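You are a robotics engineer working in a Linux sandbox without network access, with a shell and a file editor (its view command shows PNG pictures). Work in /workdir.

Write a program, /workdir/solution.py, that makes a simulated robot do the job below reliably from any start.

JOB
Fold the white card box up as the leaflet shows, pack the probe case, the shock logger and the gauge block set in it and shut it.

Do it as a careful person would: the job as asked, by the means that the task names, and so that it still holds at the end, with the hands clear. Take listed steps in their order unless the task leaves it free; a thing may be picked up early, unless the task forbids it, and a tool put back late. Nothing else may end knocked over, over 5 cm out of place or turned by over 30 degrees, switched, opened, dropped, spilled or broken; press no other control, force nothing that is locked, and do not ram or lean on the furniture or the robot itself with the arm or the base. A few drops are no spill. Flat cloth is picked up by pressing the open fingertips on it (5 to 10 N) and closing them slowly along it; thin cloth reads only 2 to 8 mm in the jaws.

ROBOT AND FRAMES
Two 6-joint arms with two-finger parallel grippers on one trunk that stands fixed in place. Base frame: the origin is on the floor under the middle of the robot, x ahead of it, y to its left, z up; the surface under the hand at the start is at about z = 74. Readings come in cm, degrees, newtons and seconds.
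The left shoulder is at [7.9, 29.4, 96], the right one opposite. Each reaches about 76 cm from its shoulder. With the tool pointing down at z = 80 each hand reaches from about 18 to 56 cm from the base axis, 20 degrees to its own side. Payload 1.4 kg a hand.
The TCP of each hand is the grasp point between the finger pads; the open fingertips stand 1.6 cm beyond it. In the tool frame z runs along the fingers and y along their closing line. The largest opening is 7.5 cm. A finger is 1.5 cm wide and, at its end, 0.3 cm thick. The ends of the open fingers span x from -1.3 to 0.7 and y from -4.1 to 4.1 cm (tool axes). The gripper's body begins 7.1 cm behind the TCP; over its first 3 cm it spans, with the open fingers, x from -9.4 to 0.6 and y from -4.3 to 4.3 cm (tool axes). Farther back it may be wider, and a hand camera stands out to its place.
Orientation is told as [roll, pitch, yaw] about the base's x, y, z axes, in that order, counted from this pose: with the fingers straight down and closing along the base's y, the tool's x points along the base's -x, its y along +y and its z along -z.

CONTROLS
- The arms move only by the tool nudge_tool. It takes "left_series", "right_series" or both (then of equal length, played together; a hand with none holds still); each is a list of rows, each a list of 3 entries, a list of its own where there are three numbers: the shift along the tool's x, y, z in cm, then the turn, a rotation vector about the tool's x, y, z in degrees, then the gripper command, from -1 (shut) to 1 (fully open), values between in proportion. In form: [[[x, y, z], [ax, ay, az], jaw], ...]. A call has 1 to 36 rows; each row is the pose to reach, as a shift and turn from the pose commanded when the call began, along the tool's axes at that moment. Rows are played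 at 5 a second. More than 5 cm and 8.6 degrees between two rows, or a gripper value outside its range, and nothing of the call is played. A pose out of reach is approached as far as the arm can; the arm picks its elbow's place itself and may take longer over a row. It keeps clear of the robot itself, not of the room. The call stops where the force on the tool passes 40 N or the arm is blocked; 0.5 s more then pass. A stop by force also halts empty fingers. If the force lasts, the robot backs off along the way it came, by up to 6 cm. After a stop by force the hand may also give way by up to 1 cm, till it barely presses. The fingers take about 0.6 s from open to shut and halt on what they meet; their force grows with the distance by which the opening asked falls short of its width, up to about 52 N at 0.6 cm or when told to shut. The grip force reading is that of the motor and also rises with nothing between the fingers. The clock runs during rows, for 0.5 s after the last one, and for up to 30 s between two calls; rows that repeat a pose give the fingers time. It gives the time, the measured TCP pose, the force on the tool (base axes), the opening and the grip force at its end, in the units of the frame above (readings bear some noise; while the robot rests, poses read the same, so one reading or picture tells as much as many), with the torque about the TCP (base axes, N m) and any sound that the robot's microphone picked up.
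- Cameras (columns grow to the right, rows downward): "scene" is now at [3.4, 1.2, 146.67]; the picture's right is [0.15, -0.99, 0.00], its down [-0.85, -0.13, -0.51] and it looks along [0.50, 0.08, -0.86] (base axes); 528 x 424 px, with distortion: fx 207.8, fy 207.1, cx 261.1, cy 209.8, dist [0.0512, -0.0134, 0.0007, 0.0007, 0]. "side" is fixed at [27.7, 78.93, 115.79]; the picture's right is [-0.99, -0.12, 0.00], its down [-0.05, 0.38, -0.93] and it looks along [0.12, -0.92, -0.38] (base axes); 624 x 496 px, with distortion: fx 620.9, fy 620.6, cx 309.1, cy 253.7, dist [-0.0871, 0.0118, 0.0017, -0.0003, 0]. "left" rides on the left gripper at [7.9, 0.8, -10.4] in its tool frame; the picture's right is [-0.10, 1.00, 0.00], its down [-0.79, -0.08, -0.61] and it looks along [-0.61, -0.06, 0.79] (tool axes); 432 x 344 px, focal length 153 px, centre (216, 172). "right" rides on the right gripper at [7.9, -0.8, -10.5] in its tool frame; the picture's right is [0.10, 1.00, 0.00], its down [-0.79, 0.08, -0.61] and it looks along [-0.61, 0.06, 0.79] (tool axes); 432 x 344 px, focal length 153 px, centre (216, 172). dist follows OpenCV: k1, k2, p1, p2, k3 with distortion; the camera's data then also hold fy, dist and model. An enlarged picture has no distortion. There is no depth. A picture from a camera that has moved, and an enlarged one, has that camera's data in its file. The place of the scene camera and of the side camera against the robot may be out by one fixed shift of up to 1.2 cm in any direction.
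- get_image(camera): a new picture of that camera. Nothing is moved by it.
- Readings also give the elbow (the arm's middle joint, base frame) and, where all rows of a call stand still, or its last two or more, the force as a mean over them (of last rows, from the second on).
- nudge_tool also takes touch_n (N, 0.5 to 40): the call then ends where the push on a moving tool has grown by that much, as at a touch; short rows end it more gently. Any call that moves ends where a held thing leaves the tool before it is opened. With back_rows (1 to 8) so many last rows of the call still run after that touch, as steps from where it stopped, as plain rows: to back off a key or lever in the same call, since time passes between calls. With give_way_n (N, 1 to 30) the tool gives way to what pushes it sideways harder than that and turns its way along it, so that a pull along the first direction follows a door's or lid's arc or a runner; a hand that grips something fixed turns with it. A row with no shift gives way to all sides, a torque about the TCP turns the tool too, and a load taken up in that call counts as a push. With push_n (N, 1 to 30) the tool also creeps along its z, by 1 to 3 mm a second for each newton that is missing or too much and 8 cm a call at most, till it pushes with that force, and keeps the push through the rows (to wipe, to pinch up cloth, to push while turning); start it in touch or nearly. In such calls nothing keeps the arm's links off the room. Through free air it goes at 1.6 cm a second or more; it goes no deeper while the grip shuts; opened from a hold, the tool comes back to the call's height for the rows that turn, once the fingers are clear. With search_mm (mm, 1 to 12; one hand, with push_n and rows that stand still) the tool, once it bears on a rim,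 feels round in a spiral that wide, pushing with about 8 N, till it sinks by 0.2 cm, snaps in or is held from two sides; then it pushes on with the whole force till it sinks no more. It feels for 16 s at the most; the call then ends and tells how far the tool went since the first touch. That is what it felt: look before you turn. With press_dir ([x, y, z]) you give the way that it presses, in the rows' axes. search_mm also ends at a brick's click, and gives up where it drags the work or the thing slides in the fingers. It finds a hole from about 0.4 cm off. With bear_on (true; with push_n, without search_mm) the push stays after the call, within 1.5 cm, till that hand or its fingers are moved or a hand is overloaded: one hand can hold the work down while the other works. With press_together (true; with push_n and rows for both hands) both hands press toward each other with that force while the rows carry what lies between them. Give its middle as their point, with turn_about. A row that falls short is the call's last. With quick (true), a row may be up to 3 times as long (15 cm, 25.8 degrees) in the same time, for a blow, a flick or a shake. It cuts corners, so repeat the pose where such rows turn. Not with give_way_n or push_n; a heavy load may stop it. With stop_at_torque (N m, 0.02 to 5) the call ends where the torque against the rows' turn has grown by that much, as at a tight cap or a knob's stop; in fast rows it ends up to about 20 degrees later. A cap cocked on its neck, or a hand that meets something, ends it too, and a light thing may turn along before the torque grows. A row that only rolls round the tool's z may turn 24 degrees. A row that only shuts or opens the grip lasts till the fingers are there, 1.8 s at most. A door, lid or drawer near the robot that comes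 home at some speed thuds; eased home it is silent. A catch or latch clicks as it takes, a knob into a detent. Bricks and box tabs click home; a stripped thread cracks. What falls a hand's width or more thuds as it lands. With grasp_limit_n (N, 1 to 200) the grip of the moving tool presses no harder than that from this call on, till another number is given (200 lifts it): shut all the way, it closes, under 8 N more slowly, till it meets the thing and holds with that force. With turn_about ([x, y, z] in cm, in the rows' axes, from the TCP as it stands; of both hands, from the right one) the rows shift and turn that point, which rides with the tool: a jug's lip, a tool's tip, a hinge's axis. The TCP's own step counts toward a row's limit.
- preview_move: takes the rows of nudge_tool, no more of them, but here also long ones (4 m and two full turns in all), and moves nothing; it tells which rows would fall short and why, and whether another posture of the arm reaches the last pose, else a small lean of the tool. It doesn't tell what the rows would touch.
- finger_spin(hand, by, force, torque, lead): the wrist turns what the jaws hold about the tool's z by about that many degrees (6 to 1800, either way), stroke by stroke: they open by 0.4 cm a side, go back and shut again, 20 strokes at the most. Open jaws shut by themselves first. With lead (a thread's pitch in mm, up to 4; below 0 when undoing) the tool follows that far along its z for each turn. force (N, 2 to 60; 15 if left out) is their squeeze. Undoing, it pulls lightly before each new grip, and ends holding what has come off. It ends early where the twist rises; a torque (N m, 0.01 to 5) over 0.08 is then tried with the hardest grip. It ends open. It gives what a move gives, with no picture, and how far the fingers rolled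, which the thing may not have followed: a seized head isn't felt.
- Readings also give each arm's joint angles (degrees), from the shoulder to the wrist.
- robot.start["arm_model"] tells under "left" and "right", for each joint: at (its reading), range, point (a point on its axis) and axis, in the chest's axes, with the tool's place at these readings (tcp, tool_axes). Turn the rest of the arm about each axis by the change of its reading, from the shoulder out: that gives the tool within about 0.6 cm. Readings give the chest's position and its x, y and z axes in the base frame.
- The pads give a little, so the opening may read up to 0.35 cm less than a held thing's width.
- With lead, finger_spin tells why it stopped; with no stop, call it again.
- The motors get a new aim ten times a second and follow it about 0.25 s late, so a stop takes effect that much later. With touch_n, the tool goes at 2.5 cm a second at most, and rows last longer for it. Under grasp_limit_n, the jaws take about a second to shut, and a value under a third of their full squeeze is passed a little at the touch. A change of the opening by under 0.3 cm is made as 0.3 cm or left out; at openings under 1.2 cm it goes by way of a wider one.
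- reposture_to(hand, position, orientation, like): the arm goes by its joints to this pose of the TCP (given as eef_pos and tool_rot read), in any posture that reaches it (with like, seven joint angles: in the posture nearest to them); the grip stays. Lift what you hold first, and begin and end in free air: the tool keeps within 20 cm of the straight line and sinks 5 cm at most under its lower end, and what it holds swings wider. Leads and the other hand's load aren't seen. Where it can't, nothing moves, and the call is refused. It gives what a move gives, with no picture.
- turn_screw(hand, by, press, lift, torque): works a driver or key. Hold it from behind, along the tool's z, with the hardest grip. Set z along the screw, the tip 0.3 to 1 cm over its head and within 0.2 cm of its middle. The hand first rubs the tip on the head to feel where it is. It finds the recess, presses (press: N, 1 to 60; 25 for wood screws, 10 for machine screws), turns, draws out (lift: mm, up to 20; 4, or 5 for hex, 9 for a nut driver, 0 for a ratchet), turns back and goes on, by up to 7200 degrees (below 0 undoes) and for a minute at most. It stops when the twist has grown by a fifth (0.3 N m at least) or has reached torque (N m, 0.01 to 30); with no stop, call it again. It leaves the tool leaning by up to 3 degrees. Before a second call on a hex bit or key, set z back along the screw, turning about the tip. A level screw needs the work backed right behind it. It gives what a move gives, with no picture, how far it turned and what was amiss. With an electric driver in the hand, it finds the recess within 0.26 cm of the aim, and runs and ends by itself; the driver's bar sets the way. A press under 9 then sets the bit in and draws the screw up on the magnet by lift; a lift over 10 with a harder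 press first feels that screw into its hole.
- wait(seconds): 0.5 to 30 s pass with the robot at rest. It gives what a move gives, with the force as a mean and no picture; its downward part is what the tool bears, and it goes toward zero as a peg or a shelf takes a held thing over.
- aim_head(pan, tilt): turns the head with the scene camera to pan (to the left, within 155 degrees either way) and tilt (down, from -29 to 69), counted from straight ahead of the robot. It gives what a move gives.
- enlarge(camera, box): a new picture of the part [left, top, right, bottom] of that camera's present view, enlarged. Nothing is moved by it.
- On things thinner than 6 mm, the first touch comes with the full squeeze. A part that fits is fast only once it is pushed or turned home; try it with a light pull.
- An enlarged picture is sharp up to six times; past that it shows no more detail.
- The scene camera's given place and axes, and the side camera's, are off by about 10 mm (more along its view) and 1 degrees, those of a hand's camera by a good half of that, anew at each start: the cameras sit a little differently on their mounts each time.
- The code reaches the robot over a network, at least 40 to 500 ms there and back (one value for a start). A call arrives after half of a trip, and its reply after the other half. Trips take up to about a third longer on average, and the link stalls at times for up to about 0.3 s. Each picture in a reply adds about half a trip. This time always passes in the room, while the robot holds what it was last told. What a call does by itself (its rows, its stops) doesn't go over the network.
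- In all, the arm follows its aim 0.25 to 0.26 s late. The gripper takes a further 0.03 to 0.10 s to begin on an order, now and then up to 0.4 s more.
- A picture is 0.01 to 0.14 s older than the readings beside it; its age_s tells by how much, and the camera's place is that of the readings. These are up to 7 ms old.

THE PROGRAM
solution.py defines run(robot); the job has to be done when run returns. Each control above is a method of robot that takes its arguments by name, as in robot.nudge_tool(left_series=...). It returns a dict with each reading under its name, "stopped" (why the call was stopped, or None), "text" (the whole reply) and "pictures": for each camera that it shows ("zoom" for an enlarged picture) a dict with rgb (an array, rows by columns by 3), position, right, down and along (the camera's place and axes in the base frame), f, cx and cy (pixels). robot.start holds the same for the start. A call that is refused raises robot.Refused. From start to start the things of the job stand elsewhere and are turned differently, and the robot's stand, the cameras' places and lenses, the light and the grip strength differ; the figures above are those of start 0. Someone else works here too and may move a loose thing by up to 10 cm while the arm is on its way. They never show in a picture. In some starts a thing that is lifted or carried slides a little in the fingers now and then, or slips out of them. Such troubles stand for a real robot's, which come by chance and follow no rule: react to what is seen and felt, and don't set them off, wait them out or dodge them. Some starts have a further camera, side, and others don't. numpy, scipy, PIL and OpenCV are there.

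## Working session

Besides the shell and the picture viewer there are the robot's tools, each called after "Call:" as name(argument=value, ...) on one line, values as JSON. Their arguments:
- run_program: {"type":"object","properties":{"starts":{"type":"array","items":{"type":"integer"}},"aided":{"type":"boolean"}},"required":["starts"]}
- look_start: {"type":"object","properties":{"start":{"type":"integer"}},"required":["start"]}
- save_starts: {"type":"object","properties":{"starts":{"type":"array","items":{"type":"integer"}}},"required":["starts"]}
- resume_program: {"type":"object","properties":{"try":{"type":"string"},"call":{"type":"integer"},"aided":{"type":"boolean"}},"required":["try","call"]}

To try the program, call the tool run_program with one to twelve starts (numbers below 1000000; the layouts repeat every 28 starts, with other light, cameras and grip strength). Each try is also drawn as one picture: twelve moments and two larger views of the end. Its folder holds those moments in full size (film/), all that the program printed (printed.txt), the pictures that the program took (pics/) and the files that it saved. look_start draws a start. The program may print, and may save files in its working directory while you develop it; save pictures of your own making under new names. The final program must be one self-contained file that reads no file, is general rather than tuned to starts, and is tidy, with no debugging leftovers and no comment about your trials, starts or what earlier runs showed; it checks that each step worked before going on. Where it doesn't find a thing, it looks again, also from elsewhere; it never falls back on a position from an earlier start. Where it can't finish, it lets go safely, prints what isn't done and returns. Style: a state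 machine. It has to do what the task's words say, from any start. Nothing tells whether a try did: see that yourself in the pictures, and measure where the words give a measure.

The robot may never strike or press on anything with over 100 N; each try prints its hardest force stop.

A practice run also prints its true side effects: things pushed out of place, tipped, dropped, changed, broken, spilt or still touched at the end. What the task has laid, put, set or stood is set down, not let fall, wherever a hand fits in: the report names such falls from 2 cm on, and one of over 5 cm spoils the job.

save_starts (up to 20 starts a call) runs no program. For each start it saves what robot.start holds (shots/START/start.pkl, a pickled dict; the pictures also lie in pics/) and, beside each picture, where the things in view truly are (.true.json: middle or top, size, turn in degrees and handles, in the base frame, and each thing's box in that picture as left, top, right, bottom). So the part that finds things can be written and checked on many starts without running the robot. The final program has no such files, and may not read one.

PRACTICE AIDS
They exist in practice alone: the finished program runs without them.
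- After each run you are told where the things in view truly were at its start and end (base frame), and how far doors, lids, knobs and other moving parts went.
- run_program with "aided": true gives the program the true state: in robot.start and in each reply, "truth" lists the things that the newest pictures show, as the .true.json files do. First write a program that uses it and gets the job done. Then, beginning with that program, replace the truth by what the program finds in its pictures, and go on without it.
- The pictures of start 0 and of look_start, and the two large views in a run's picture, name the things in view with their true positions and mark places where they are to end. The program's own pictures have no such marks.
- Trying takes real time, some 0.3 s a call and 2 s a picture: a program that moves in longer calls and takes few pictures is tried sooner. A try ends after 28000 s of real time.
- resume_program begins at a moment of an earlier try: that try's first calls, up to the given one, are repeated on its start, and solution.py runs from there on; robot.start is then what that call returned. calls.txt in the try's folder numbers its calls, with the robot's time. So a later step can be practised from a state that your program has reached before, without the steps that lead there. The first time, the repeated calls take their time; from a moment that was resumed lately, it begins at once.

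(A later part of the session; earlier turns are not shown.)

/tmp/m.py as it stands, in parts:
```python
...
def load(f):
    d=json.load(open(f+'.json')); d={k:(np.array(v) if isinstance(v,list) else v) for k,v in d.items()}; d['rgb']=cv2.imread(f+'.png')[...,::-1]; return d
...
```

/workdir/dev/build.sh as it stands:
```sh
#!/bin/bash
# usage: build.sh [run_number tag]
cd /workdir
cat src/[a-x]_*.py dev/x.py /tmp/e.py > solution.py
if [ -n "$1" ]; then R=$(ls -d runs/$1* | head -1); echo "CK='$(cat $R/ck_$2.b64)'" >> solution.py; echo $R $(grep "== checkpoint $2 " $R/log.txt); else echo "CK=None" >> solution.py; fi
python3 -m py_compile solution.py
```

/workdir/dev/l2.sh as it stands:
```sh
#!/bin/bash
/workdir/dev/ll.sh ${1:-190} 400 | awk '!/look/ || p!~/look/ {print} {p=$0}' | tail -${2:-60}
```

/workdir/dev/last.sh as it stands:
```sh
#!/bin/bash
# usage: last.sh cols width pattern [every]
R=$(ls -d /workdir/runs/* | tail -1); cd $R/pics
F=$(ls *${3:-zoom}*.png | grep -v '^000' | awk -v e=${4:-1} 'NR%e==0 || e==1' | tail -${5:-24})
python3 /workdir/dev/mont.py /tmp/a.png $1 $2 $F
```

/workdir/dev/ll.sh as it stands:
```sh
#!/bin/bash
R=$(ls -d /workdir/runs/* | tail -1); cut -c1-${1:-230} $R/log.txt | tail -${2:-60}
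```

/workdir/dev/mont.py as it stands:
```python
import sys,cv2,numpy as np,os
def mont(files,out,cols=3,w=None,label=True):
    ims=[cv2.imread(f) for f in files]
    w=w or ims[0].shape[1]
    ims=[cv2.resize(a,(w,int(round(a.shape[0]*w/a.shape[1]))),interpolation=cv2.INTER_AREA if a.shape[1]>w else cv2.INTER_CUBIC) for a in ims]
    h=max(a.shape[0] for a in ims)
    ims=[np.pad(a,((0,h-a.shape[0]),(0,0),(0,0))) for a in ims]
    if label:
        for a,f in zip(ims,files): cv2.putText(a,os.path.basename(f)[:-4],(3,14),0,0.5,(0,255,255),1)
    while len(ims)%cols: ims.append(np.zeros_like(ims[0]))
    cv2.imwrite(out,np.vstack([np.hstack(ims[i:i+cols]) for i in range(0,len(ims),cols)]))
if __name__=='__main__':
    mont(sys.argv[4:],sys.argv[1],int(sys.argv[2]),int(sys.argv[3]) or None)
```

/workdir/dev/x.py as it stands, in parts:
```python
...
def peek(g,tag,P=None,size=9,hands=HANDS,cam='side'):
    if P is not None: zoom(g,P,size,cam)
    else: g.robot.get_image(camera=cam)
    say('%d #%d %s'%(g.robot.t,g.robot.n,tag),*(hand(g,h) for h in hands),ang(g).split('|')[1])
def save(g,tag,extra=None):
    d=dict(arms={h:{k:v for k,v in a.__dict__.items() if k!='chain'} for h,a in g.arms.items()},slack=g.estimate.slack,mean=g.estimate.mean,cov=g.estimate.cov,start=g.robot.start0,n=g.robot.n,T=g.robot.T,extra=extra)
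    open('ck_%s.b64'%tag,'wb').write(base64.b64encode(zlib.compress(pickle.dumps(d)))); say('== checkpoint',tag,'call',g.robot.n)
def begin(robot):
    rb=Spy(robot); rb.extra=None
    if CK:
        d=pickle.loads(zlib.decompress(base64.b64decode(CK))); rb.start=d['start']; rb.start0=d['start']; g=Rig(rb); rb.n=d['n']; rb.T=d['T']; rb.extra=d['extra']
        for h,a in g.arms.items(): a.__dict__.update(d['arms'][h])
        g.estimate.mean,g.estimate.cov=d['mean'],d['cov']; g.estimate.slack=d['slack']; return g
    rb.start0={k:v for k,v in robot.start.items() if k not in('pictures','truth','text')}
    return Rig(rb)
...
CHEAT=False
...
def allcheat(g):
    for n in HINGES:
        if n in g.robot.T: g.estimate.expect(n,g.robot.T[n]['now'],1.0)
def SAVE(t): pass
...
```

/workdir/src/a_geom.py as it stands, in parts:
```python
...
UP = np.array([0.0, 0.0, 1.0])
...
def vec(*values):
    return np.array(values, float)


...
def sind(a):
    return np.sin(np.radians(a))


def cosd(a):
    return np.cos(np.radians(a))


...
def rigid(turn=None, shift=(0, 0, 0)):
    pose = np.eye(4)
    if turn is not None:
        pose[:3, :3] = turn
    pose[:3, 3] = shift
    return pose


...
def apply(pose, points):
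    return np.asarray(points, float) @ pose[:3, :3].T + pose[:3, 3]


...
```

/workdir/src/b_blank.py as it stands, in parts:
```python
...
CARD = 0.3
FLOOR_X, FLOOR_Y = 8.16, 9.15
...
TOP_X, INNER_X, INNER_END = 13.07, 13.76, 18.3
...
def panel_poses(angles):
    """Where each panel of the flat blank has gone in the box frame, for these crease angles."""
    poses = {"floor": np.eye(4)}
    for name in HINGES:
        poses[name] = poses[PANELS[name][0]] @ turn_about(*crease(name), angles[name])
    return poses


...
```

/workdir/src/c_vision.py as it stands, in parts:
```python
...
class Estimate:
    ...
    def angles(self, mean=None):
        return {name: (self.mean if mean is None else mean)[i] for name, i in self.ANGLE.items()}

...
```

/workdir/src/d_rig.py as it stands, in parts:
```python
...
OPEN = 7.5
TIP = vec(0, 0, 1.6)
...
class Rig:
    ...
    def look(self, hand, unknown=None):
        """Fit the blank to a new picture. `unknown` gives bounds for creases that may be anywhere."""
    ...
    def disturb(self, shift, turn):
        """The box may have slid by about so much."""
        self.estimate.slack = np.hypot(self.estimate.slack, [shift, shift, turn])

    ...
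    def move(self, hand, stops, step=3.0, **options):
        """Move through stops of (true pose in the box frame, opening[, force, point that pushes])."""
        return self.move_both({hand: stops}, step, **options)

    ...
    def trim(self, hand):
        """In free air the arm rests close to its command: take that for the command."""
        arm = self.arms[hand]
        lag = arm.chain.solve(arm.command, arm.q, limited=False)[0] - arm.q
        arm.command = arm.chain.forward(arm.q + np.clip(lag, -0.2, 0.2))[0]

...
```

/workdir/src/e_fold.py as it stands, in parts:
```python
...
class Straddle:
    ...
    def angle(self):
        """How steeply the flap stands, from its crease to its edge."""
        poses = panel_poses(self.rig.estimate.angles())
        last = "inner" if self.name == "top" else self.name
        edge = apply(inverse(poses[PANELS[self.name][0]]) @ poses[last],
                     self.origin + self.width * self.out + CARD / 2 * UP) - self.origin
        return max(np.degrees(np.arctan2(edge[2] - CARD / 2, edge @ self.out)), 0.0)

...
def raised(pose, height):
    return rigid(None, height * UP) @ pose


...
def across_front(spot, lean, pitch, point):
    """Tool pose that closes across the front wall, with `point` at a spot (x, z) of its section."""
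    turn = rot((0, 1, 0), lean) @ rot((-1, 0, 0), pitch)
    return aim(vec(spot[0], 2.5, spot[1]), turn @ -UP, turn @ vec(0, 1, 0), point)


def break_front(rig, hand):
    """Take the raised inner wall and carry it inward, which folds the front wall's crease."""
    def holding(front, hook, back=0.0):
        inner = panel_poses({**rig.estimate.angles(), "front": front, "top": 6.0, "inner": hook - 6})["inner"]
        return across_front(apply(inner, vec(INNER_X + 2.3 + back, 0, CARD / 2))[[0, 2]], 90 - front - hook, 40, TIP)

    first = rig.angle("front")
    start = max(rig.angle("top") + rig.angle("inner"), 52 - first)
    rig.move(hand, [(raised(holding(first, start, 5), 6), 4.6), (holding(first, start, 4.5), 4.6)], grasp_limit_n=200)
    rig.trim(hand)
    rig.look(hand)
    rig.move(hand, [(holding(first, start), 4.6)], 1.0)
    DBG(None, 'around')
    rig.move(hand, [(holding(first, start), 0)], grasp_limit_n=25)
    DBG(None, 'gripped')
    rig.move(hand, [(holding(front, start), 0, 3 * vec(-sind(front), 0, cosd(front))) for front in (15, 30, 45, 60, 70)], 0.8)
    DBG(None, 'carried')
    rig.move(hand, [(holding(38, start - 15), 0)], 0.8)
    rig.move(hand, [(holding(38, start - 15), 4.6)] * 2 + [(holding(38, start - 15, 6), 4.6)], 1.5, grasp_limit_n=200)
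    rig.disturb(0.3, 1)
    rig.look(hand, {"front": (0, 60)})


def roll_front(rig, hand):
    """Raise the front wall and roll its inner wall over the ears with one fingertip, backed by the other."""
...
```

View /workdir/start0/pics/000_side.png

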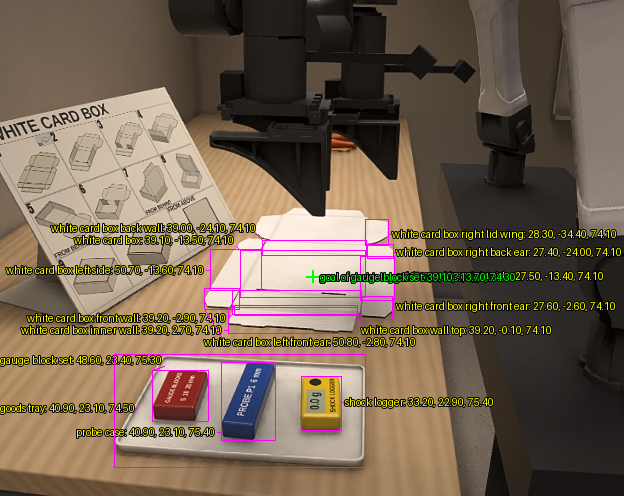

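```bash
cd /workdir; python3 - <<'E'
import re
s=open('src/e_fold.py').read()
s=s.replace("""    rig.move(hand, [(holding(front, start), 0, 3 * vec(-sind(front), 0, cosd(front))) for front in (15, 30, 45, 60, 70)], 0.8)""",
"""    rig.move(hand, [(holding(front, hook), 0, 3 * vec(-sind(front), 0, cosd(front)))
                    for front, hook in ((15, 46), (30, 42), (45, 40), (60, 38), (72, 36))], 0.8)""")
s=s.replace("holding(38, start - 15","holding(38, 32")
open('src/e_fold.py','w').write(s)
E
cat > /tmp/e.py <<'E'
def run(robot):
    global DBG,CHEAT,SAVE
    g=begin(robot); rb=g.robot; CHEAT=True; allcheat(g); SAVE=lambda t,x=None: save(g,t,x)
    DBG=lambda s,t: peek(g,t,vec(10,0,4),12,['left'])
    break_front(g,'left')
    save(g,'broken')
    roll_front(g,'left')
    save(g,'front')
E
dev/build.sh 054 hold
```

```text
runs/054_start0 == checkpoint hold call 175
```

Call:
resume_program(try="054_start0", call=175, aided=true)

```text
start 0: the program ran to its end; ended at 411 s after 45 calls; force stops 0; side effects: cal box is still touched; cal box inner is still touched; picture: runs/055_start0/film.png
truly, at the start (base frame, cm): white card box middle [39.1, -13.5, 74.1], turned 180.0 degrees; probe case middle [40.9, 23.1, 75.4], turned -91.0 degrees; white card box inside top [39.1, -13.7, 74.3], turned 180.0 degrees; shock logger middle [33.2, 22.9, 75.4], turned -84.0 degrees; gauge block set middle [48.6, 23.4, 75.3], turned -86.0 degrees; white card box right front ear middle [27.6, -2.6, 74.1], turned to -0.0 degrees (shut 90.0, open 0.0); white card box right side middle [27.5, -13.4, 74.1], turned to 0.0 degrees (shut 90.0, open 0.0); white card box front wall middle [39.2, -2.9, 74.1], turned to -0.0 degrees (shut 90.0,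 open 0.0); white card box wall top middle [39.2, -0.1, 74.1], turned to -0.0 degrees (shut 90.0, open 0.0); goods tray middle [40.9, 23.1, 74.5], turned -88.0 degrees; white card box inner wall middle [39.2, 2.7, 74.1], turned to 0.0 degrees (shut 90.0, open 0.0); white card box right back ear middle [27.4, -24.0, 74.1], turned to 0.0 degrees (shut 90.0, open 0.0); white card box back wall middle [39.0, -24.1, 74.1], turned to -0.0 degrees (shut 90.0, open 0.0); white card box left front ear middle [50.8, -2.8, 74.1], turned to -0.0 degrees (shut 90.0, open 0.0); white card box left side middle [50.7, -13.6, 74.1], turned to 0.0 degrees (shut 90.0, open 0.0); white card box right lid wing middle [28.3, -34.4, 74.1], turned to 0.0 degrees (shut 90.0, open 0.0)
truly, at the end (base frame, cm): white card box middle [41.8, -22.8, 74.1], turned -175.0 degrees; probe case middle [40.9, 23.1, 75.4], turned -91.0 degrees; white card box inside top [41.8, -23.0, 74.3], turned -175.0 degrees; shock logger middle [33.2, 22.9, 75.4], turned -84.0 degrees; gauge block set middle [48.6, 23.4, 75.3], turned -86.0 degrees; white card box inner wall middle [40.9, -12.6, 81.5], turned to 30.6 degrees (shut 90.0, open 0.0); white card box wall top middle [40.9, -12.3, 78.8], turned to 6.9 degrees (shut 90.0, open 0.0); white card box front wall middle [41.0, -13.6, 76.3], turned to 62.0 degrees (shut 90.0, open 0.0); white card box right front ear middle [34.0, -15.1, 77.3], turned to 79.6 degrees (shut 90.0, open 0.0); white card box right side middle [31.9, -23.6, 76.5], turned to 73.6 degrees (shut 90.0, open 0.0); white card box back wall middle [42.6, -33.4, 74.1], turned to 0.0 degrees (shut 90.0, open 0.0); white card box left side middle [51.6, -22.1, 76.5], turned to 72.9 degrees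 (shut 90.0, open 0.0); white card box left front ear middle [48.2, -13.9, 77.3], turned to 79.3 degrees (shut 90.0, open 0.0); white card box right back ear middle [32.8, -34.2, 76.5], turned to -0.7 degrees (shut 90.0, open 0.0); white card box left back ear middle [52.4, -32.6, 76.5], turned to -0.2 degrees (shut 90.0, open 0.0); white card box lid middle [43.4, -43.5, 74.1], turned to -0.0 degrees (shut 90.0, open 0.0)
truly, parts that move: white card box right front ear turns from 90 (shut) to 0 (open) degrees: -0 at the start, -0 to 109.2 on the way, 79.6 at the end; white card box right side turns from 90 (shut) to 0 (open) degrees: 0 at the start, 0 to 75.7 on the way, 73.6 at the end; white card box front wall turns from 90 (shut) to 0 (open) degrees: -0 at the start, -0.2 to 95.2 on the way, 62 at the end; white card box wall top turns from 90 (shut) to 0 (open) degrees: -0 at the start, -0 to 17.3 on the way, 6.9 at the end; white card box inner wall turns from 90 (shut) to 0 (open) degrees: 0 at the start, 0 to 54.9 on the way, 30.6 at the end; white card box right back ear turns from 90 (shut) to 0 (open) degrees: 0 at the start, -0.8 to 0 on the way, -0.7 at the end; white card box back wall turns from 90 (shut) to 0 (open) degrees: -0 at the start, -0 to 0.1 on the way, 0 at the end; white card box left front ear turns from 90 (shut) to 0 (open) degrees: -0 at the start, -0 to 109.2 on the way, 79.3 at the end
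```

```bash
cd /workdir; dev/l2.sh 200 50; dev/last.sh 5 300 zoom 1 20
```

```text
342 #177 look l m0.67/110 box 41.3 -17.6 y90 t0 (+0.2 +0.1 +1)| T=3 I=25 s+=76 fe+=76 s-=73 fe-=71
344 #180 around l tips [17.1  2.8  0.4] [13.5  2.8  3.2] w4.6 g0 F[2 0 2]  T=3 I=25 s+=76 fe+=76 s-=73 fe-=71
348 #182 gripped l tips [15.1  2.6  2. ] [14.9  2.6  2.2] w0.2 g26 F[1 0 2]  T=10(3) I=40(25) s+=76 fe+=76 s-=73 fe-=71
354 #184 carried l tips [9.2 2.6 7.9] [8.9 2.6 7.8] w0.2 g27 F[10  3 -1]  F=70(0) T=8(3) I=31(25) s+=74 fe+=83(76) s-=72 fe-=82(71)
360 #187 look l m0.70/118 box 41.2 -17.6 y90 t0 (+0.3 -0.0 +1)| F=33 T=5 I=26 s+=74 fe+=77 s-=72 fe-=71
== checkpoint broken call 187
363 #189 look l m0.67/16 box 41.2 -17.6 y90 t0 (+0.3 -0.0 +1)| F=33 T=5 I=26 s+=74 fe+=77 s-=72 fe-=71
368 #192 F50 h51 l tips [13.9  2.7  3.3] [11.4  2.6  7.2] w4.6 g0 F[ 1 -1 -1]  F=56(33) T=6 I=28 s+=74 fe+=77 s-=71 fe-=76(71)
371 #194 F68 h61 l tips [10.4  2.3  4.4] [8.  2.3 8.4] w4.7 g0 F[2 0 1]  F=76(33) T=9(5) I=35(26) s+=74 fe+=85(77) s-=71 fe-=84(71)
374 #196 F80 h76 l tips [8.1 2.2 3.9] [5.6 2.2 7.8] w4.7 g1 F[ 2 -1  3]  F=92(33) T=10(5) I=38(26) s+=74 fe+=97(77) s-=72 fe-=98(71)
377 #198 F83 h93 l tips [8.  2.2 3.6] [4.8 2.2 6.9] w4.7 g1 F[3 1 5]  F=95(33) T=16(5) I=51(26) s+=74 fe+=107(77) s-=74 fe-=107(71)
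380 #200 F83 h100 l tips [8.  2.3 3.6] [4.7 2.3 6.4] w4.4 g2 F[3 1 9]  F=95(33) T=17(5) I=55(26) s+=75 fe+=109(77) s-=75(72) fe-=109(71)
   >> stopped in row 9 (left hand): the arm was blocked; the commanded pose is now the measured one
384 #202 F76 h109 l tips [8.9 1.9 4.8] [5.8 2.  7.9] w4.4 g1 F[1 0 2]  F=90(33) T=10(5) I=42(26) s+=75 fe+=93(77) s-=75(72) fe-=93(71)
390 #204 F72 h122 l tips [14.5  3.6  0.2] [10.9  3.5  2.6] w4.3 g0 F[ 1  1 10]  F=55(33) T=6 I=30(26) s+=76 fe+=78 s-=76(72) fe-=78(71)
392 #206 F78 h130 l tips [14.4  3.7  0.2] [11.1  3.5  1.8] w3.6 g0 F[ 3  1 11]  F=53(33) T=6 I=30(26) s+=76 fe+=77 s-=76(72) fe-=77(71)
395 #208 F84 h138 l tips [14.8  3.5  0.3] [11.9  3.4  1.2] w3.0 g0 F[ 2  0 10]  F=54(33) T=6 I=30(26) s+=76 fe+=77 s-=76(72) fe-=77(71)
397 #210 F86 h150 l tips [15.   3.4  0.3] [12.4  3.4  0.9] w2.7 g0 F[ 3  1 11]  F=54(33) T=6 I=30(26) s+=75 fe+=77 s-=76(72) fe-=77(71)
399 #212 F88 h160 l tips [15.1  3.4  0.3] [13.   3.4  0.5] w2.1 g0 F[ 1 -1  9]  F=54(33) T=6 I=30(26) s+=75 fe+=77 s-=76(72) fe-=77(71)
402 #214 F89 h170 l tips [15.3  3.1  0.3] [13.8  3.2  0.4] w1.5 g1 F[2 1 7]  F=53(33) T=6 I=30(26) s+=75 fe+=77 s-=75(72) fe-=77(71)
405 #216 F90 h180 l tips [15.4  3.2  0.3] [14.4  3.2  0.3] w1.0 g0 F[3 1 6]  F=54(33) T=7 I=31(26) s+=75 fe+=77 s-=75(72) fe-=77(71)
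== checkpoint rolled call 216
406 #218 shut l tips [14.9  3.2  0.3] [14.9  3.2  0.3] w0.0 g39 F[ 3  2 10]  F=54(33) T=7 I=31(26) s+=75 fe+=77 s-=75(72) fe-=77(71)
== checkpoint shut call 218
410 #220 free l tips [18.4  2.1  6.4] [11.   2.6  6.6] w7.5 g0 F[ 1  0 -2]  F=62(33) T=7 I=31(26) s+=74 fe+=80 s-=73 fe-=79(71)
== checkpoint front call 220
```

View /tmp/a.png

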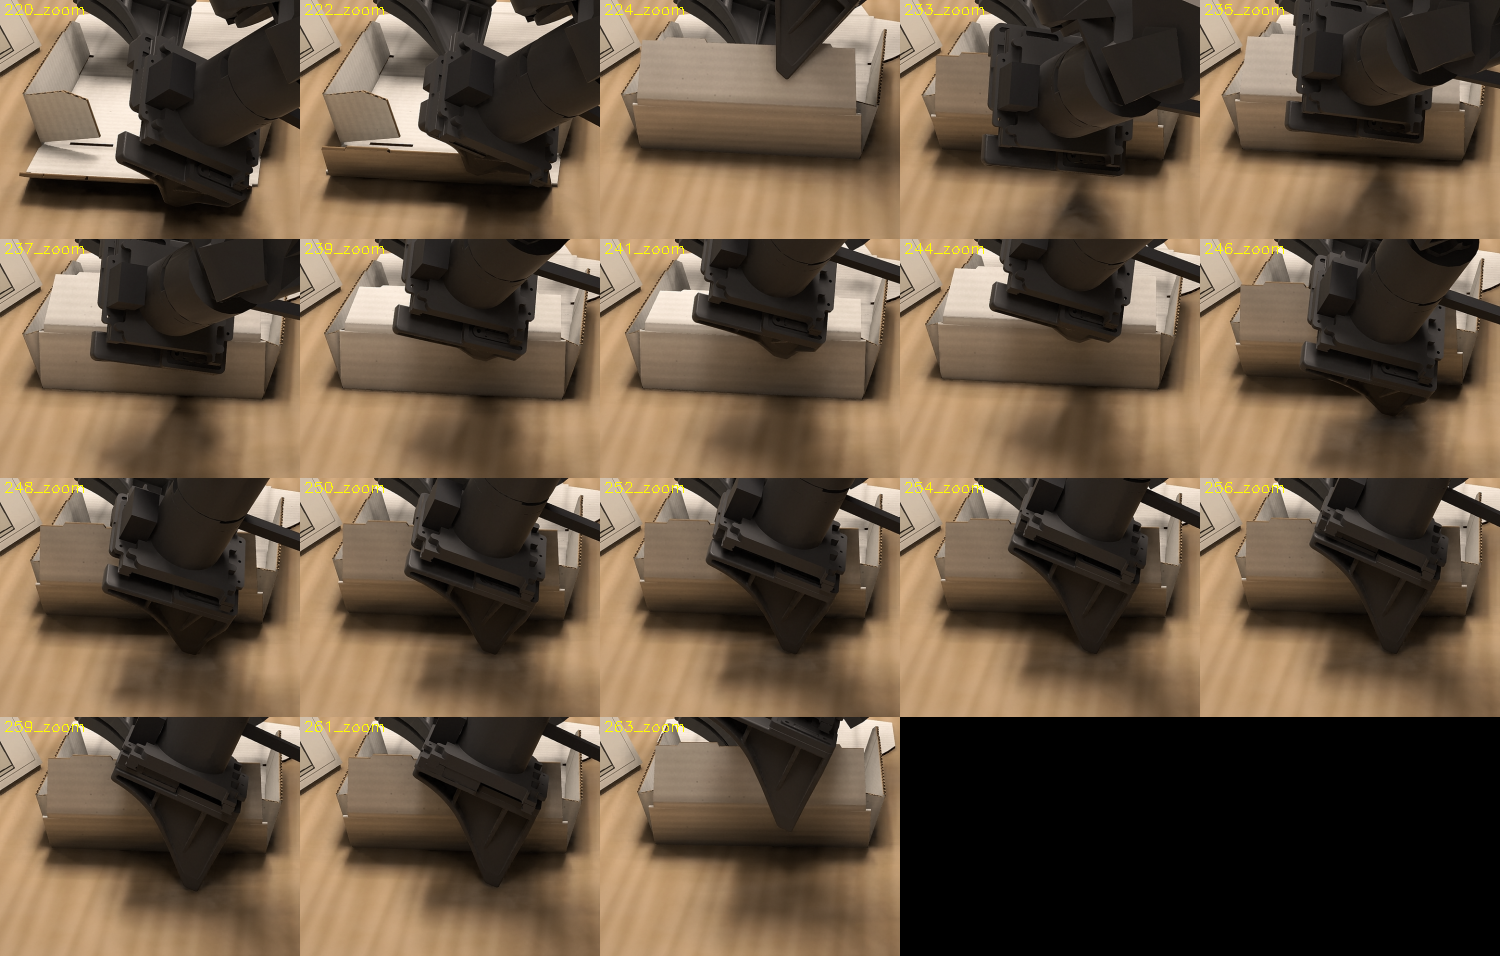

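```bash
cd /workdir; grep -n -B3 -A3 -i "blocked" runs/055_start0/calls.txt | cut -c1-260 | head -30; tail -22 runs/055_start0/moves.txt | head -12 | python3 -c "
import sys,numpy as np
np.set_printoptions(precision=1,suppress=True,linewidth=200)
for l in sys.stdin:
    p=l.split(); v=np.array(p[3:],float); print(p[:3],'cmd-act',v[12:18]-v[18:24],'moved',v[18:24]-v[:6],v[24:])
"; grep -l "blocked" runs/*/log.txt | wc -l; grep -h "blocked" runs/*/log.txt | cut -c1-150 | sort | uniq -c | head -20; grep -l "bear_on" runs/*/calls.txt runs/*/*.py 2>/dev/null | head
```

```text
['left', '1', '5'] cmd-act [-0.  -0.2 -0.1 -0.  -0.   0.1] moved [ 4.  10.6 -5.1 -4.2  2.9  2.7] [-0.1  1.8  1.8]
['left', '1', '1'] cmd-act [ 0.1 -0.3  0.1  0.7  0.3 -0.1] moved [-0.1  0.1 -0.2 -0.7 -0.4  0.2] [0.3 1.  2. ]
['left', '1', '24'] cmd-act [ 0.5 -0.5 -0.5 -2.6 -0.6  1.2] moved [ 18.3  21.8 -79.9 103.9  36.9  -3.5] [-2.9 10.3 -0.8]
['left', '1', '11'] cmd-act [-0.2 -0.5  0.5 -0.3 -0.8  0.3] moved [-10.9 -28.7  62.9 -66.7 -22.3  -0.9] [ 0.3 -1.6  0.4]
['left', '1', '7'] cmd-act [-0.2 -0.5 -0.2  0.4 -0.2 -0.1] moved [ -2.  -10.9   1.    9.2  -1.9  -1.2] [ 0.2 -0.6 -1.1]
['left', '1', '8'] cmd-act [ 0.1 -0.1 -0.2  0.1 -0.   0.1] moved [-22.9  20.8  19.1 -55.5 -48.4   6.7] [-1.4  0.9  2.4]
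['left', '1', '4'] cmd-act [ 0.1  0.2 -0.3  0.2 -0.   0.1] moved [ 4.7  1.1 -3.3  0.6  3.9  2.9] [ 0.   0.6 -1.5]
['left', '1', '10'] cmd-act [ 0.3 -0.7 -0.7  0.1 -0.8  0.1] moved [ 4.7 -1.3 -3.7  4.5  4.3  2.7] [ 0.5  1.5 -0.7]
['left', '1', '8'] cmd-act [ 0.5  0.1 -0.3  0.5 -0.6  0.2] moved [ 3.9  0.8 -5.1  2.1  3.   2. ] [-0.1  2.3  1. ]
['left', '1', '6'] cmd-act [ 0.7  0.5 -0.1  1.7  0.1 -0.2] moved [ 2.8  2.3 -4.6  2.6  2.4  0.6] [0.6 2.  3. ]
['left', '1', '10'] cmd-act [ 0.6  1.4  0.3  4.2  1.5 -1.1] moved [ 3.  -3.  -7.4 20.3  7.4 -5.3] [-0.7  2.7  4.8]
['left', '1', '9'] cmd-act [ 0.8  2.9  1.6  7.3  4.1 -2. ] moved [ 0.8 -0.1 -4.1  8.4  1.9 -1.6] [-1.5  3.4  9.3]
2
      1    >> left hand out of reach, approached as far as the arm can: row 8 (row 8: joint 4 at its end (1 is at the shoulder); short by 0.8 cm and 3.0 degre
      1    >> stopped in row 9 (left hand): the arm was blocked; the commanded pose is now the measured one
runs/006_start0/solution.py
runs/007_start0/solution.py
runs/008_start0/solution.py
runs/012_start0/solution.py
runs/013_start0/solution.py
runs/014_start0/solution.py
runs/016_start0/solution.py
```

```bash
cd /workdir; tail -10 runs/055_start0/moves.txt | head -3 | python3 -c "
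import sys,numpy as np
np.set_printoptions(precision=1,suppress=True,linewidth=200)
for l in sys.stdin:
    p=l.split(); v=np.array(p[3:],float); print(p[:3],'q0',v[:6],'cmd',v[12:18],'act',v[18:24],v[24:])
"; grep -n "bear_on" runs/01[2-6]_start0/solution.py | cut -c1-220 | head; sed -n 1,3p runs/055_start0/calls.txt | cut -c1-300; python3 - <<'E'
import pickle,numpy as np
s=pickle.load(open('/workdir/shots/0/start.pkl','rb'))
print(s['arm_model']['left']['range'])
E
```

```text
['left', '0', '9'] q0 [ 45.6  39.5 110.6 -15.8  84.4  56.3] cmd [ 45.2  43.4 115.7  -9.3  88.1  53.7] act [ 45.5  39.3 112.9 -23.9  84.2  57. ] [-0.4  0.6  1.6]
['left', '1', '26'] q0 [ 45.5  39.3 112.9 -23.9  84.2  57. ] cmd [ 45.   44.  116.2 -10.5  87.9  53.6] act [ 44.6  40.3 114.7 -14.3  87.3  54.1] [-0.7  1.4 10.2]
['left', '1', '4'] q0 [ 44.6  40.3 114.7 -14.3  87.3  54.1] cmd [ 47.1  44.7 109.4  -1.3  92.3  52.3] act [ 46.7  41.3 108.2  -3.   92.6  52.9] [-1.   2.5 11.2]
runs/012_start0/solution.py:113:    d.hold('left',n=8,push_n=20,bear_on=True,press_dir=(d.cmd['left'][1].T@-UP).tolist())
runs/013_start0/solution.py:113:    d.hold('left',n=8,push_n=20,bear_on=True,press_dir=(d.cmd['left'][1].T@-UP).tolist())
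runs/014_start0/solution.py:113:    d.hold('left',n=8,push_n=20,bear_on=True,press_dir=(d.cmd['left'][1].T@-UP).tolist())
runs/016_start0/solution.py:116:    d.hold('left',n=8,push_n=14,bear_on=True,press_dir=(d.cmd['left'][1].T@-UP).tolist())
1 0.2 s get_image
2 0.6 s enlarge
3 1.1 s get_image
[[-148.0, 173.0], [-88.0, 118.0], [0.0, 0.0], [2.0, 175.0], [-88.0, 88.0], [2.0, 178.0], [-118.0, 118.0]]
```

```bash
cd /workdir; cat runs/*/moves.txt | python3 -c "
import sys,numpy as np
np.set_printoptions(precision=1,suppress=True,linewidth=200)
R=[]
for l in sys.stdin:
    p=l.split(); v=np.array(p[3:],float)
    if p[1]=='1': R.append((p[0],p[2],v[12:18]-v[18:24],v[18:24]-v[:6],v[24:]))
for j in range(6):
    print('joint',j)
    for r in sorted(R,key=lambda r:-abs(r[2][j]))[:3]: print('  ',*r)
"
```

```text
joint 0
   right 1 [ 5.5  3.8  8.9 -8.9 12.5  0.4] [-0.  -0.1  0.1 -0.1 -0.   0. ] [-1.8 -1.1 -0.3]
   right 24 [ 5.5  3.7  9.  -9.  12.4  0.4] [ 17.   -6.  -29.2  22.1  18.7 112.5] [-7.5 -1.3 -0.7]
   right 23 [ 4.6  3.7  7.7 -7.3 12.6 -1. ] [ 13.4  -3.1 -27.4  16.    5.4 100.4] [-0.8 -0.6  0.5]
joint 1
   right 5 [ 1.1  6.6  3.4  1.2 12.6 -1.4] [-0.1  0.1  0.4 -0.5 -0.4  0.3] [ 1.3 -2.2 19.9]
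   right 10 [ 0.1  5.9  1.9  0.2 -0.6  0.6] [ 0.   1.6 -0.3 -0.3 -0.8 -0.3] [ 0.4 -3.6 19.3]
   right 10 [ 0.   5.7  1.8 -0.8 -1.8  0.8] [ 0.   1.6  0.4 -1.7 -0.1  0.8] [-0.5  0.6 17.7]
joint 2
   right 24 [ 5.5  3.7  9.  -9.  12.4  0.4] [ 17.   -6.  -29.2  22.1  18.7 112.5] [-7.5 -1.3 -0.7]
   right 1 [ 5.5  3.8  8.9 -8.9 12.5  0.4] [-0.  -0.1  0.1 -0.1 -0.   0. ] [-1.8 -1.1 -0.3]
   right 23 [ 4.6  3.7  7.7 -7.3 12.6 -1. ] [ 13.4  -3.1 -27.4  16.    5.4 100.4] [-0.8 -0.6  0.5]
joint 3
   left 3 [ 0.3 -2.1 -2.2 -9.9 -1.   0.6] [ 2.3  0.7 -7.7 11.9  6.  -1.5] [-7.3  7.7 -3.3]
   left 3 [-0.1  3.   1.9  9.8  1.7 -2. ] [-0.4  0.7  0.4 -2.  -1.2 -0. ] [ 0.8 -1.7  8.1]
   left 1 [ 1.5 -2.  -2.8 -9.7 -1.2  2.3] [ 0.1  0.1 -0.2  0.2  0.1 -0.2] [-2.7 10.1  0.3]
joint 4
   right 5 [ 1.1  6.6  3.4  1.2 12.6 -1.4] [-0.1  0.1  0.4 -0.5 -0.4  0.3] [ 1.3 -2.2 19.9]
   right 23 [ 4.6  3.7  7.7 -7.3 12.6 -1. ] [ 13.4  -3.1 -27.4  16.    5.4 100.4] [-0.8 -0.6  0.5]
   right 1 [ 5.5  3.8  8.9 -8.9 12.5  0.4] [-0.  -0.1  0.1 -0.1 -0.   0. ] [-1.8 -1.1 -0.3]
joint 5
   right 9 [-0.7  3.8  2.3  6.9  6.5 -2.7] [-15.9 -12.   34.3 -44.2 -38.   -4.2] [ 0.5  3.  11.4]
   right 9 [-0.6  3.6  2.8  8.8  8.  -2.5] [-15.1 -12.9  37.3 -48.1 -38.5  -3.3] [-1.5  3.  15.6]
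   right 10 [ 0.3  4.3  1.4 -4.6  8.2 -2.5] [-0.3  2.   1.9 -3.5 -0.9  0.8] [ 0.7 -1.1 17.6]
```

```bash
cd /workdir
python3 - <<'E'
s=open('src/e_fold.py').read()
i=s.index("def break_front")
open('dev/old_break.py','w').write(s[i:])
s=s[:i]+'''def hook_spot(rig, front, top, inner, radius, off=0.0):
    """Place (x, z) on the inner wall's outer face, and the way that a push there goes."""
    pose = panel_poses({**rig.estimate.angles(), "front": front, "top": top, "inner": inner})["inner"]
    return apply(pose, vec(INNER_X + radius, 0, -off))[[0, 2]], pose[:3, 2]


def lift_front(rig, hand):
    """Push the front wall up by its raised inner wall, and bend that level."""
    def stop(spot, push=np.zeros(3)):
        return across_front(spot, 45, 20, TIP), 0, push

    rig.move(hand, [stop((20.5, 8)), stop((20, 3.5))], grasp_limit_n=200)
    rig.trim(hand)
    rig.look(hand)
    rig.move(hand, [stop((19, 1.3)), stop((16.8, 1.3), vec(-1, 0, 0.7)), stop((15.4, 2.6), vec(-1.5, 0, 1))], 0.8)
    DBG(None, 'under')
    for front, top, inner, force in ((25, 8, 45, 2), (45, 10, 48, 2), (65, 12, 50, 2), (85, 14, 52, 2.5), (94, 20, 58, 3.5), (94, 28, 64, 4)):
        spot, way = hook_spot(rig, front, top, inner, 3.2, 0.25)
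        rig.move(hand, [stop(spot, force * way)], 0.8)
        DBG(None, 'F%d h%d' % (front, top + inner))
    rig.move(hand, [stop((6.5, 8)), stop((10, 8.5)), stop((14, 9))], 1.5)
    rig.disturb(0.5, 1)
    rig.look(hand, {"front": (30, 80)})


def roll_front(rig, hand):
    """Roll the inner wall over the ears with one fingertip near its crease, backed by the other."""
    def rolling(front, top, inner, lean, off, press):
        spot, way = hook_spot(rig, front, top, inner, 1.4)
        outward = vec(sind(front), -cosd(front))
        depth = (vec(FLOOR_X, CARD / 2) - spot) @ outward + CARD / 2 + off
        opening = max(depth / (vec(cosd(lean), -sind(lean)) @ outward), 0.8)
        tip = vec(0, -opening / 2, 1.6)
        return across_front(spot, lean, 20, tip), opening, vec(0, 0, -press), tip

    start = across_front(hook_spot(rig, *(rig.angle(name) for name in ("front", "top", "inner")), 1.6)[0], 45, 20, vec(0, -1.5, 1.6))
    rig.move(hand, [(rigid(None, (3, 0, 2)) @ start, 3.0), (rigid(None, (2, 0, 0)) @ start, 3.0)], grasp_limit_n=200)
    rig.trim(hand)
    rig.look(hand)
    rig.move(hand, [(start, 3.0)], 0.8)
    for a in ((80, 12, 40, 45, 1.0, 0), (92, 14, 45, 45, 1.0, 1.5), (92, 18, 58, 45, 0.8, 5), (85, 22, 65, 42, 0.6, 8), (82, 28, 72, 40, 0.6, 11),
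              (74, 35, 75, 38, 0.5, 13), (74, 45, 80, 35, 0.3, 13), (82, 55, 82, 30, 0, 13), (86, 68, 84, 22, 0, 12), (88, 80, 86, 12, 0, 10), (90, 90, 90, 2, 0, 8)):
        stop = rolling(*a)
        rig.move(hand, [stop] * 2, 0.6)
        DBG(None, 'F%d h%d' % (a[0], a[1] + a[2]))
    SAVE('rolled', stop)
    rig.move(hand, [(stop[0], 0, -8 * UP)] * 3)
    DBG(None, 'shut')
    SAVE('shut', stop)
    rig.move(hand, [(stop[0], OPEN)] * 4 + [(raised(stop[0], 7), OPEN)], 1.5)
    DBG(None, 'free')
'''
open('src/e_fold.py','w').write(s)
E
cat > /tmp/e.py <<'E'
def run(robot):
    global DBG,CHEAT,SAVE
    g=begin(robot); rb=g.robot; CHEAT=True; allcheat(g); SAVE=lambda t,x=None: save(g,t,x)
    DBG=lambda s,t: peek(g,t,vec(10,0,4),12,['left'])
    lift_front(g,'left')
    save(g,'lifted')
    roll_front(g,'left')
    save(g,'front')
E
dev/build.sh 054 hold
```

```text
runs/054_start0 == checkpoint hold call 175
```

Call:
resume_program(try="054_start0", call=175, aided=true)

```text
start 0: the program ran to its end; ended at 398 s after 48 calls; force stops 0; side effects: cal box is still touched; picture: runs/056_start0/film.png
truly, at the start (base frame, cm): white card box middle [39.1, -13.5, 74.1], turned 180.0 degrees; probe case middle [40.9, 23.1, 75.4], turned -91.0 degrees; white card box inside top [39.1, -13.7, 74.3], turned 180.0 degrees; shock logger middle [33.2, 22.9, 75.4], turned -84.0 degrees; gauge block set middle [48.6, 23.4, 75.3], turned -86.0 degrees; white card box right front ear middle [27.6, -2.6, 74.1], turned to -0.0 degrees (shut 90.0, open 0.0); white card box right side middle [27.5, -13.4, 74.1], turned to 0.0 degrees (shut 90.0, open 0.0); white card box front wall middle [39.2, -2.9, 74.1], turned to -0.0 degrees (shut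 90.0, open 0.0); white card box wall top middle [39.2, -0.1, 74.1], turned to -0.0 degrees (shut 90.0, open 0.0); goods tray middle [40.9, 23.1, 74.5], turned -88.0 degrees; white card box inner wall middle [39.2, 2.7, 74.1], turned to 0.0 degrees (shut 90.0, open 0.0); white card box right back ear middle [27.4, -24.0, 74.1], turned to 0.0 degrees (shut 90.0, open 0.0); white card box back wall middle [39.0, -24.1, 74.1], turned to -0.0 degrees (shut 90.0, open 0.0); white card box left front ear middle [50.8, -2.8, 74.1], turned to -0.0 degrees (shut 90.0, open 0.0); white card box left side middle [50.7, -13.6, 74.1], turned to 0.0 degrees (shut 90.0, open 0.0); white card box right lid wing middle [28.3, -34.4, 74.1], turned to 0.0 degrees (shut 90.0, open 0.0)
truly, at the end (base frame, cm): white card box middle [41.2, -17.6, 74.1], turned -180.0 degrees; probe case middle [40.9, 23.1, 75.4], turned -91.0 degrees; white card box inside top [41.2, -17.8, 74.3], turned -180.0 degrees; shock logger middle [33.2, 22.9, 75.4], turned -84.0 degrees; gauge block set middle [48.6, 23.4, 75.3], turned -86.0 degrees; white card box back wall middle [41.3, -28.3, 74.2], turned to 0.2 degrees (shut 90.0, open 0.0); white card box inner wall middle [41.2, -8.3, 81.7], turned to 27.7 degrees (shut 90.0, open 0.0); white card box wall top middle [41.2, -7.6, 79.1], turned to 11.8 degrees (shut 90.0, open 0.0); white card box right front ear middle [33.6, -10.0, 77.7], turned to 92.9 degrees (shut 90.0, open 0.0); white card box front wall middle [41.2, -8.6, 76.4], turned to 68.5 degrees (shut 90.0, open 0.0); white card box left back ear middle [51.5, -28.2, 76.3], turned to -0.2 degrees (shut 90.0, open 0.0); white card box right back ear middle [31.0, -28.3, 76.3], turned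 to -0.7 degrees (shut 90.0, open 0.0); white card box left side middle [51.5, -17.6, 76.4], turned to 63.5 degrees (shut 90.0, open 0.0); white card box right side middle [31.0, -17.7, 76.4], turned to 63.3 degrees (shut 90.0, open 0.0); white card box left front ear middle [48.8, -9.9, 77.6], turned to 92.4 degrees (shut 90.0, open 0.0); white card box lid middle [41.3, -38.4, 74.2], turned to -0.2 degrees (shut 90.0, open 0.0)
truly, parts that move: white card box right front ear turns from 90 (shut) to 0 (open) degrees: -0 at the start, -0 to 155.8 on the way, 92.9 at the end; white card box right side turns from 90 (shut) to 0 (open) degrees: 0 at the start, 0 to 75.7 on the way, 63.3 at the end; white card box front wall turns from 90 (shut) to 0 (open) degrees: -0 at the start, -0 to 117.3 on the way, 68.5 at the end; white card box wall top turns from 90 (shut) to 0 (open) degrees: -0 at the start, -0 to 26.1 on the way, 11.8 at the end; white card box inner wall turns from 90 (shut) to 0 (open) degrees: 0 at the start, 0 to 54 on the way, 27.7 at the end; white card box right back ear turns from 90 (shut) to 0 (open) degrees: 0 at the start, -0.8 to 0 on the way, -0.7 at the end; white card box back wall turns from 90 (shut) to 0 (open) degrees: -0 at the start, -0 to 0.2 on the way, 0.2 at the end; white card box left front ear turns from 90 (shut) to 0 (open) degrees: -0 at the start, -0 to 155.5 on the way, 92.4 at the end
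```

```bash
cd /workdir; dev/l2.sh 170 50; dev/last.sh 5 280 zoom 1 20
```

```text
342 #177 look l m0.64/107 box 41.3 -17.6 y90 t0 (+0.1 +0.0 +1)| T=3 I=25 s+=76 fe+=76 s-=73 fe-=71
345 #180 under l tips [15.6  2.8  2.2] [15.6  2.8  2.2] w0.0 g38 F[4 0 0]  F=4(0) T=9(3) I=38(25) s+=76 fe+=76 s-=73 fe-=71
348 #182 F25 h53 l tips [14.9  3.   4.3] [14.9  3.   4.3] w0.0 g38 F[ 3  0 -1]  F=15(0) T=10(3) I=37(25) s+=76 fe+=76 s-=73 fe-=71
350 #184 F45 h58 l tips [13.   3.   5.6] [13.   3.   5.6] w0.0 g37 F[5 0 0]  F=24(0) T=16(3) I=54(25) s+=76 fe+=76 s-=73 fe-=71
352 #186 F65 h62 l tips [9.2 2.5 7.6] [9.2 2.5 7.6] w0.0 g37 F[4 4 3]  F=60(0) T=14(3) I=50(25) s+=74 fe+=79(76) s-=71 fe-=78(71)
354 #188 F85 h66 l tips [5.9 2.4 7.5] [5.9 2.4 7.5] w0.0 g37 F[2 1 3]  F=88(0) T=13(3) I=46(25) s+=74 fe+=92(76) s-=71 fe-=94(71)
356 #190 F94 h78 l tips [4.8 2.4 6.7] [4.8 2.4 6.7] w0.0 g38 F[7 3 8]  F=95(0) T=17(3) I=52(25) s+=74 fe+=108(76) s-=74 fe-=108(71)
358 #192 F94 h92 l tips [4.7 2.4 6.5] [4.7 2.4 6.5] w0.0 g37 F[ 7  3 11]  F=96(0) T=19(3) I=52(25) s+=74 fe+=110(76) s-=74 fe-=112(71)
361 #194 look l m0.60/43 box 41.2 -17.6 y90 t0 (+0.3 -0.2 +1)| F=52 T=7(3) I=28 s+=74 fe+=77 s-=74 fe-=75(71)
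== checkpoint lifted call 194
364 #196 look l m0.63/34 box 41.2 -17.6 y90 t0 (+0.2 -0.2 +1)| F=52 T=7 I=28 s+=74 fe+=77 s-=74 fe-=75
368 #199 F80 h52 l tips [10.5  2.2  4.5] [8.3 2.2 6.6] w3.0 g0 F[3 2 2]  F=85(52) T=7 I=28 s+=74 fe+=88(77) s-=72 fe-=88(75)
370 #201 F92 h59 l tips [9.4 2.2 3.9] [6.9 2.2 6.4] w3.6 g0 F[3 1 4]  F=95(52) T=11(7) I=32(28) s+=73 fe+=109(77) s-=72 fe-=108(75)
373 #203 F92 h76 l tips [9.2 2.2 3.6] [6.6 2.2 6.2] w3.6 g1 F[4 2 7]  F=97(52) T=15(7) I=38(28) s+=71 fe+=116(77) s-=71 fe-=114(75)
375 #205 F85 h87 l tips [8.9 2.2 4. ] [6.7 2.2 6.1] w3.0 g2 F[2 0 8]  F=97(52) T=14(7) I=39(28) s+=70(74) fe+=114(77) s-=69(74) fe-=113(75)
377 #207 F82 h100 l tips [9.  2.3 3.9] [6.7 2.3 5.9] w3.0 g3 F[ 1  1 11]  F=98(52) T=15(7) I=40(28) s+=69(74) fe+=114(77) s-=68(74) fe-=113(75)
380 #209 F74 h110 l tips [8.8 2.3 4.1] [6.9 2.3 5.8] w2.6 g4 F[ 0  0 13]  F=98(52) T=15(7) I=41(28) s+=68(74) fe+=113(77) s-=68(74) fe-=113(75)
382 #211 F74 h125 l tips [8.6 2.4 4.3] [6.7 2.3 5.7] w2.4 g4 F[ 4  2 14]  F=98(52) T=16(7) I=41(28) s+=68(74) fe+=116(77) s-=68(74) fe-=116(75)
385 #213 F82 h137 l tips [7.5 2.3 4.3] [5.9 2.3 5.4] w1.9 g3 F[-1  1 12]  F=106(52) T=21(7) I=47(28) s+=65(74) fe+=145(77) s-=65(74) fe-=144(75)
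387 #215 F86 h152 l tips [7.  2.3 4.5] [5.6 2.2 5.2] w1.6 g3 F[ 2  2 14]  F=110(52) T=25(7) I=46(28) s+=62(74) fe+=150(77) s-=62(74) fe-=150(75)
389 #217 F88 h166 l tips [6.5 2.1 4.9] [5.3 2.1 5.2] w1.3 g2 F[ 2  3 12]  F=113(52) T=26(7) I=44(28) s+=58(74) fe+=152(77) s-=58(74) fe-=152(75)
391 #219 F90 h180 l tips [6.1 2.  5.1] [5.  1.9 5.2] w1.1 g1 F[ 0  0 11]  F=116(52) T=26(7) I=44(28) s+=54(74) fe+=154(77) s-=54(74) fe-=154(75)
== checkpoint rolled call 219
393 #221 shut l tips [5.5 1.9 5.3] [5.5 1.9 5.3] w0.0 g40 F[ 1  2 11]  F=117(52) T=21(7) I=34(28) s+=52(74) fe+=156(77) s-=52(74) fe-=155(75)
== checkpoint shut call 221
397 #223 free l tips [11.8  2.3  9.9] [ 4.3  2.1 10. ] w7.5 g0 F[-1  0  0]  F=68(52) T=12(7) I=28 s+=63(74) fe+=93(77) s-=64(74) fe-=92(75)
== checkpoint front call 223
```

View /tmp/a.png

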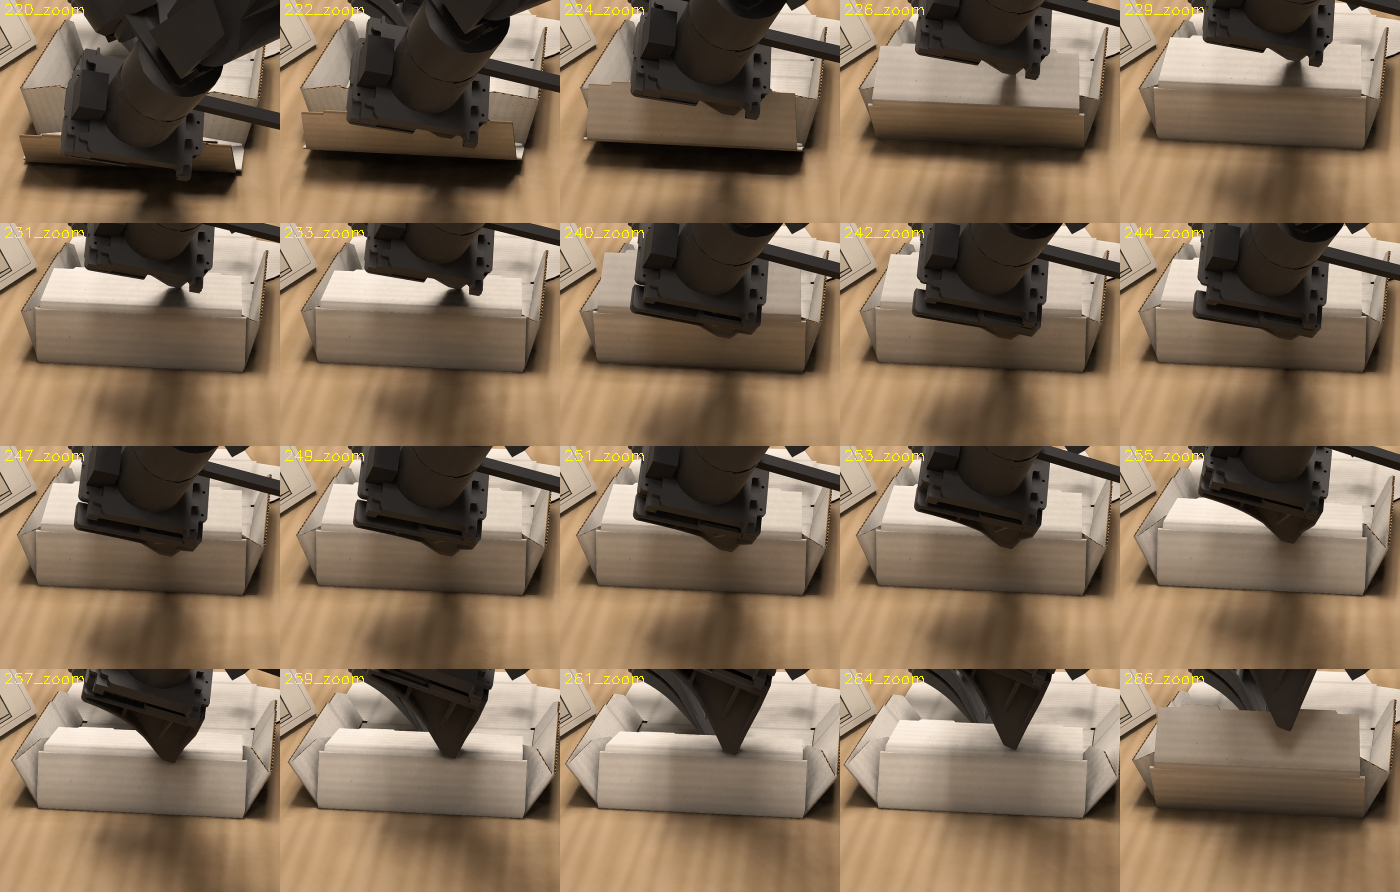

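```bash
cd /workdir; grep -h -A3 "crushed" runs/*/log.txt | grep -E "crushed|look" | cut -c1-150 | head -30; grep -H -o -E "(fe[+-]|s[+-]|I)=1[345][0-9]" runs/*/log.txt | sort | uniq | awk -F: '{a[$1]=a[$1]" "$2} END{for(k in a) print k,a[k]}' | sort | cut -c1-200
```

```text
432 #218 crushed l tips [14.1  2.4 -0.1] [13.3  2.4 -0.4] w0.9 g0 F[-2 -4 29]  T=62(65) I=47(-6) s+=78 fe+=1(94) s-=72(79) fe-=-1(92)
437 #221 look l m0.79/142 box 37.7 -11.7 y90 t0 (+1.0 +0.4 +0)| T=35(66) I=28(-6) s+=78 fe+=1(94) s-=72(79) fe-=-1(92)
371 #187 crushed r tips [11.6  1.1  1.3] [10.4  1.2  0.9] w1.2 g23 F[-4  3 18]  T=2(54) I=144(7) s+=76(79) fe+=77(0) s-=72(79) fe-=75(58)
377 #190 look r m0.57/92 box 41.2 -15.4 y88 t0 (+0.9 -0.2 +0)| T=6(72) I=83(9) s+=76(79) fe+=77(0) s-=72(79) fe-=71(58)
runs/028_start0/log.txt  s-=130
runs/029_start0/log.txt  s-=132
runs/032_start0/log.txt  fe+=131 fe-=136 s-=130
runs/034_start0/log.txt  fe+=132 fe+=145 fe-=135 fe-=137 fe-=150
runs/035_start0/log.txt  s-=131 s-=136
runs/036_start0/log.txt  s+=134 s+=135 s-=133 s-=134
runs/039_start0/log.txt  I=130 I=144 fe+=142 fe-=135
runs/040_start0/log.txt  I=144
runs/041_start0/log.txt  I=132
runs/044_start0/log.txt  fe-=131
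runs/048_start0/log.txt  I=140
runs/051_start0/log.txt  I=130
runs/056_start0/log.txt  fe+=145 fe+=150 fe+=152 fe+=154 fe+=156 fe-=144 fe-=150 fe-=152 fe-=154 fe-=155
```

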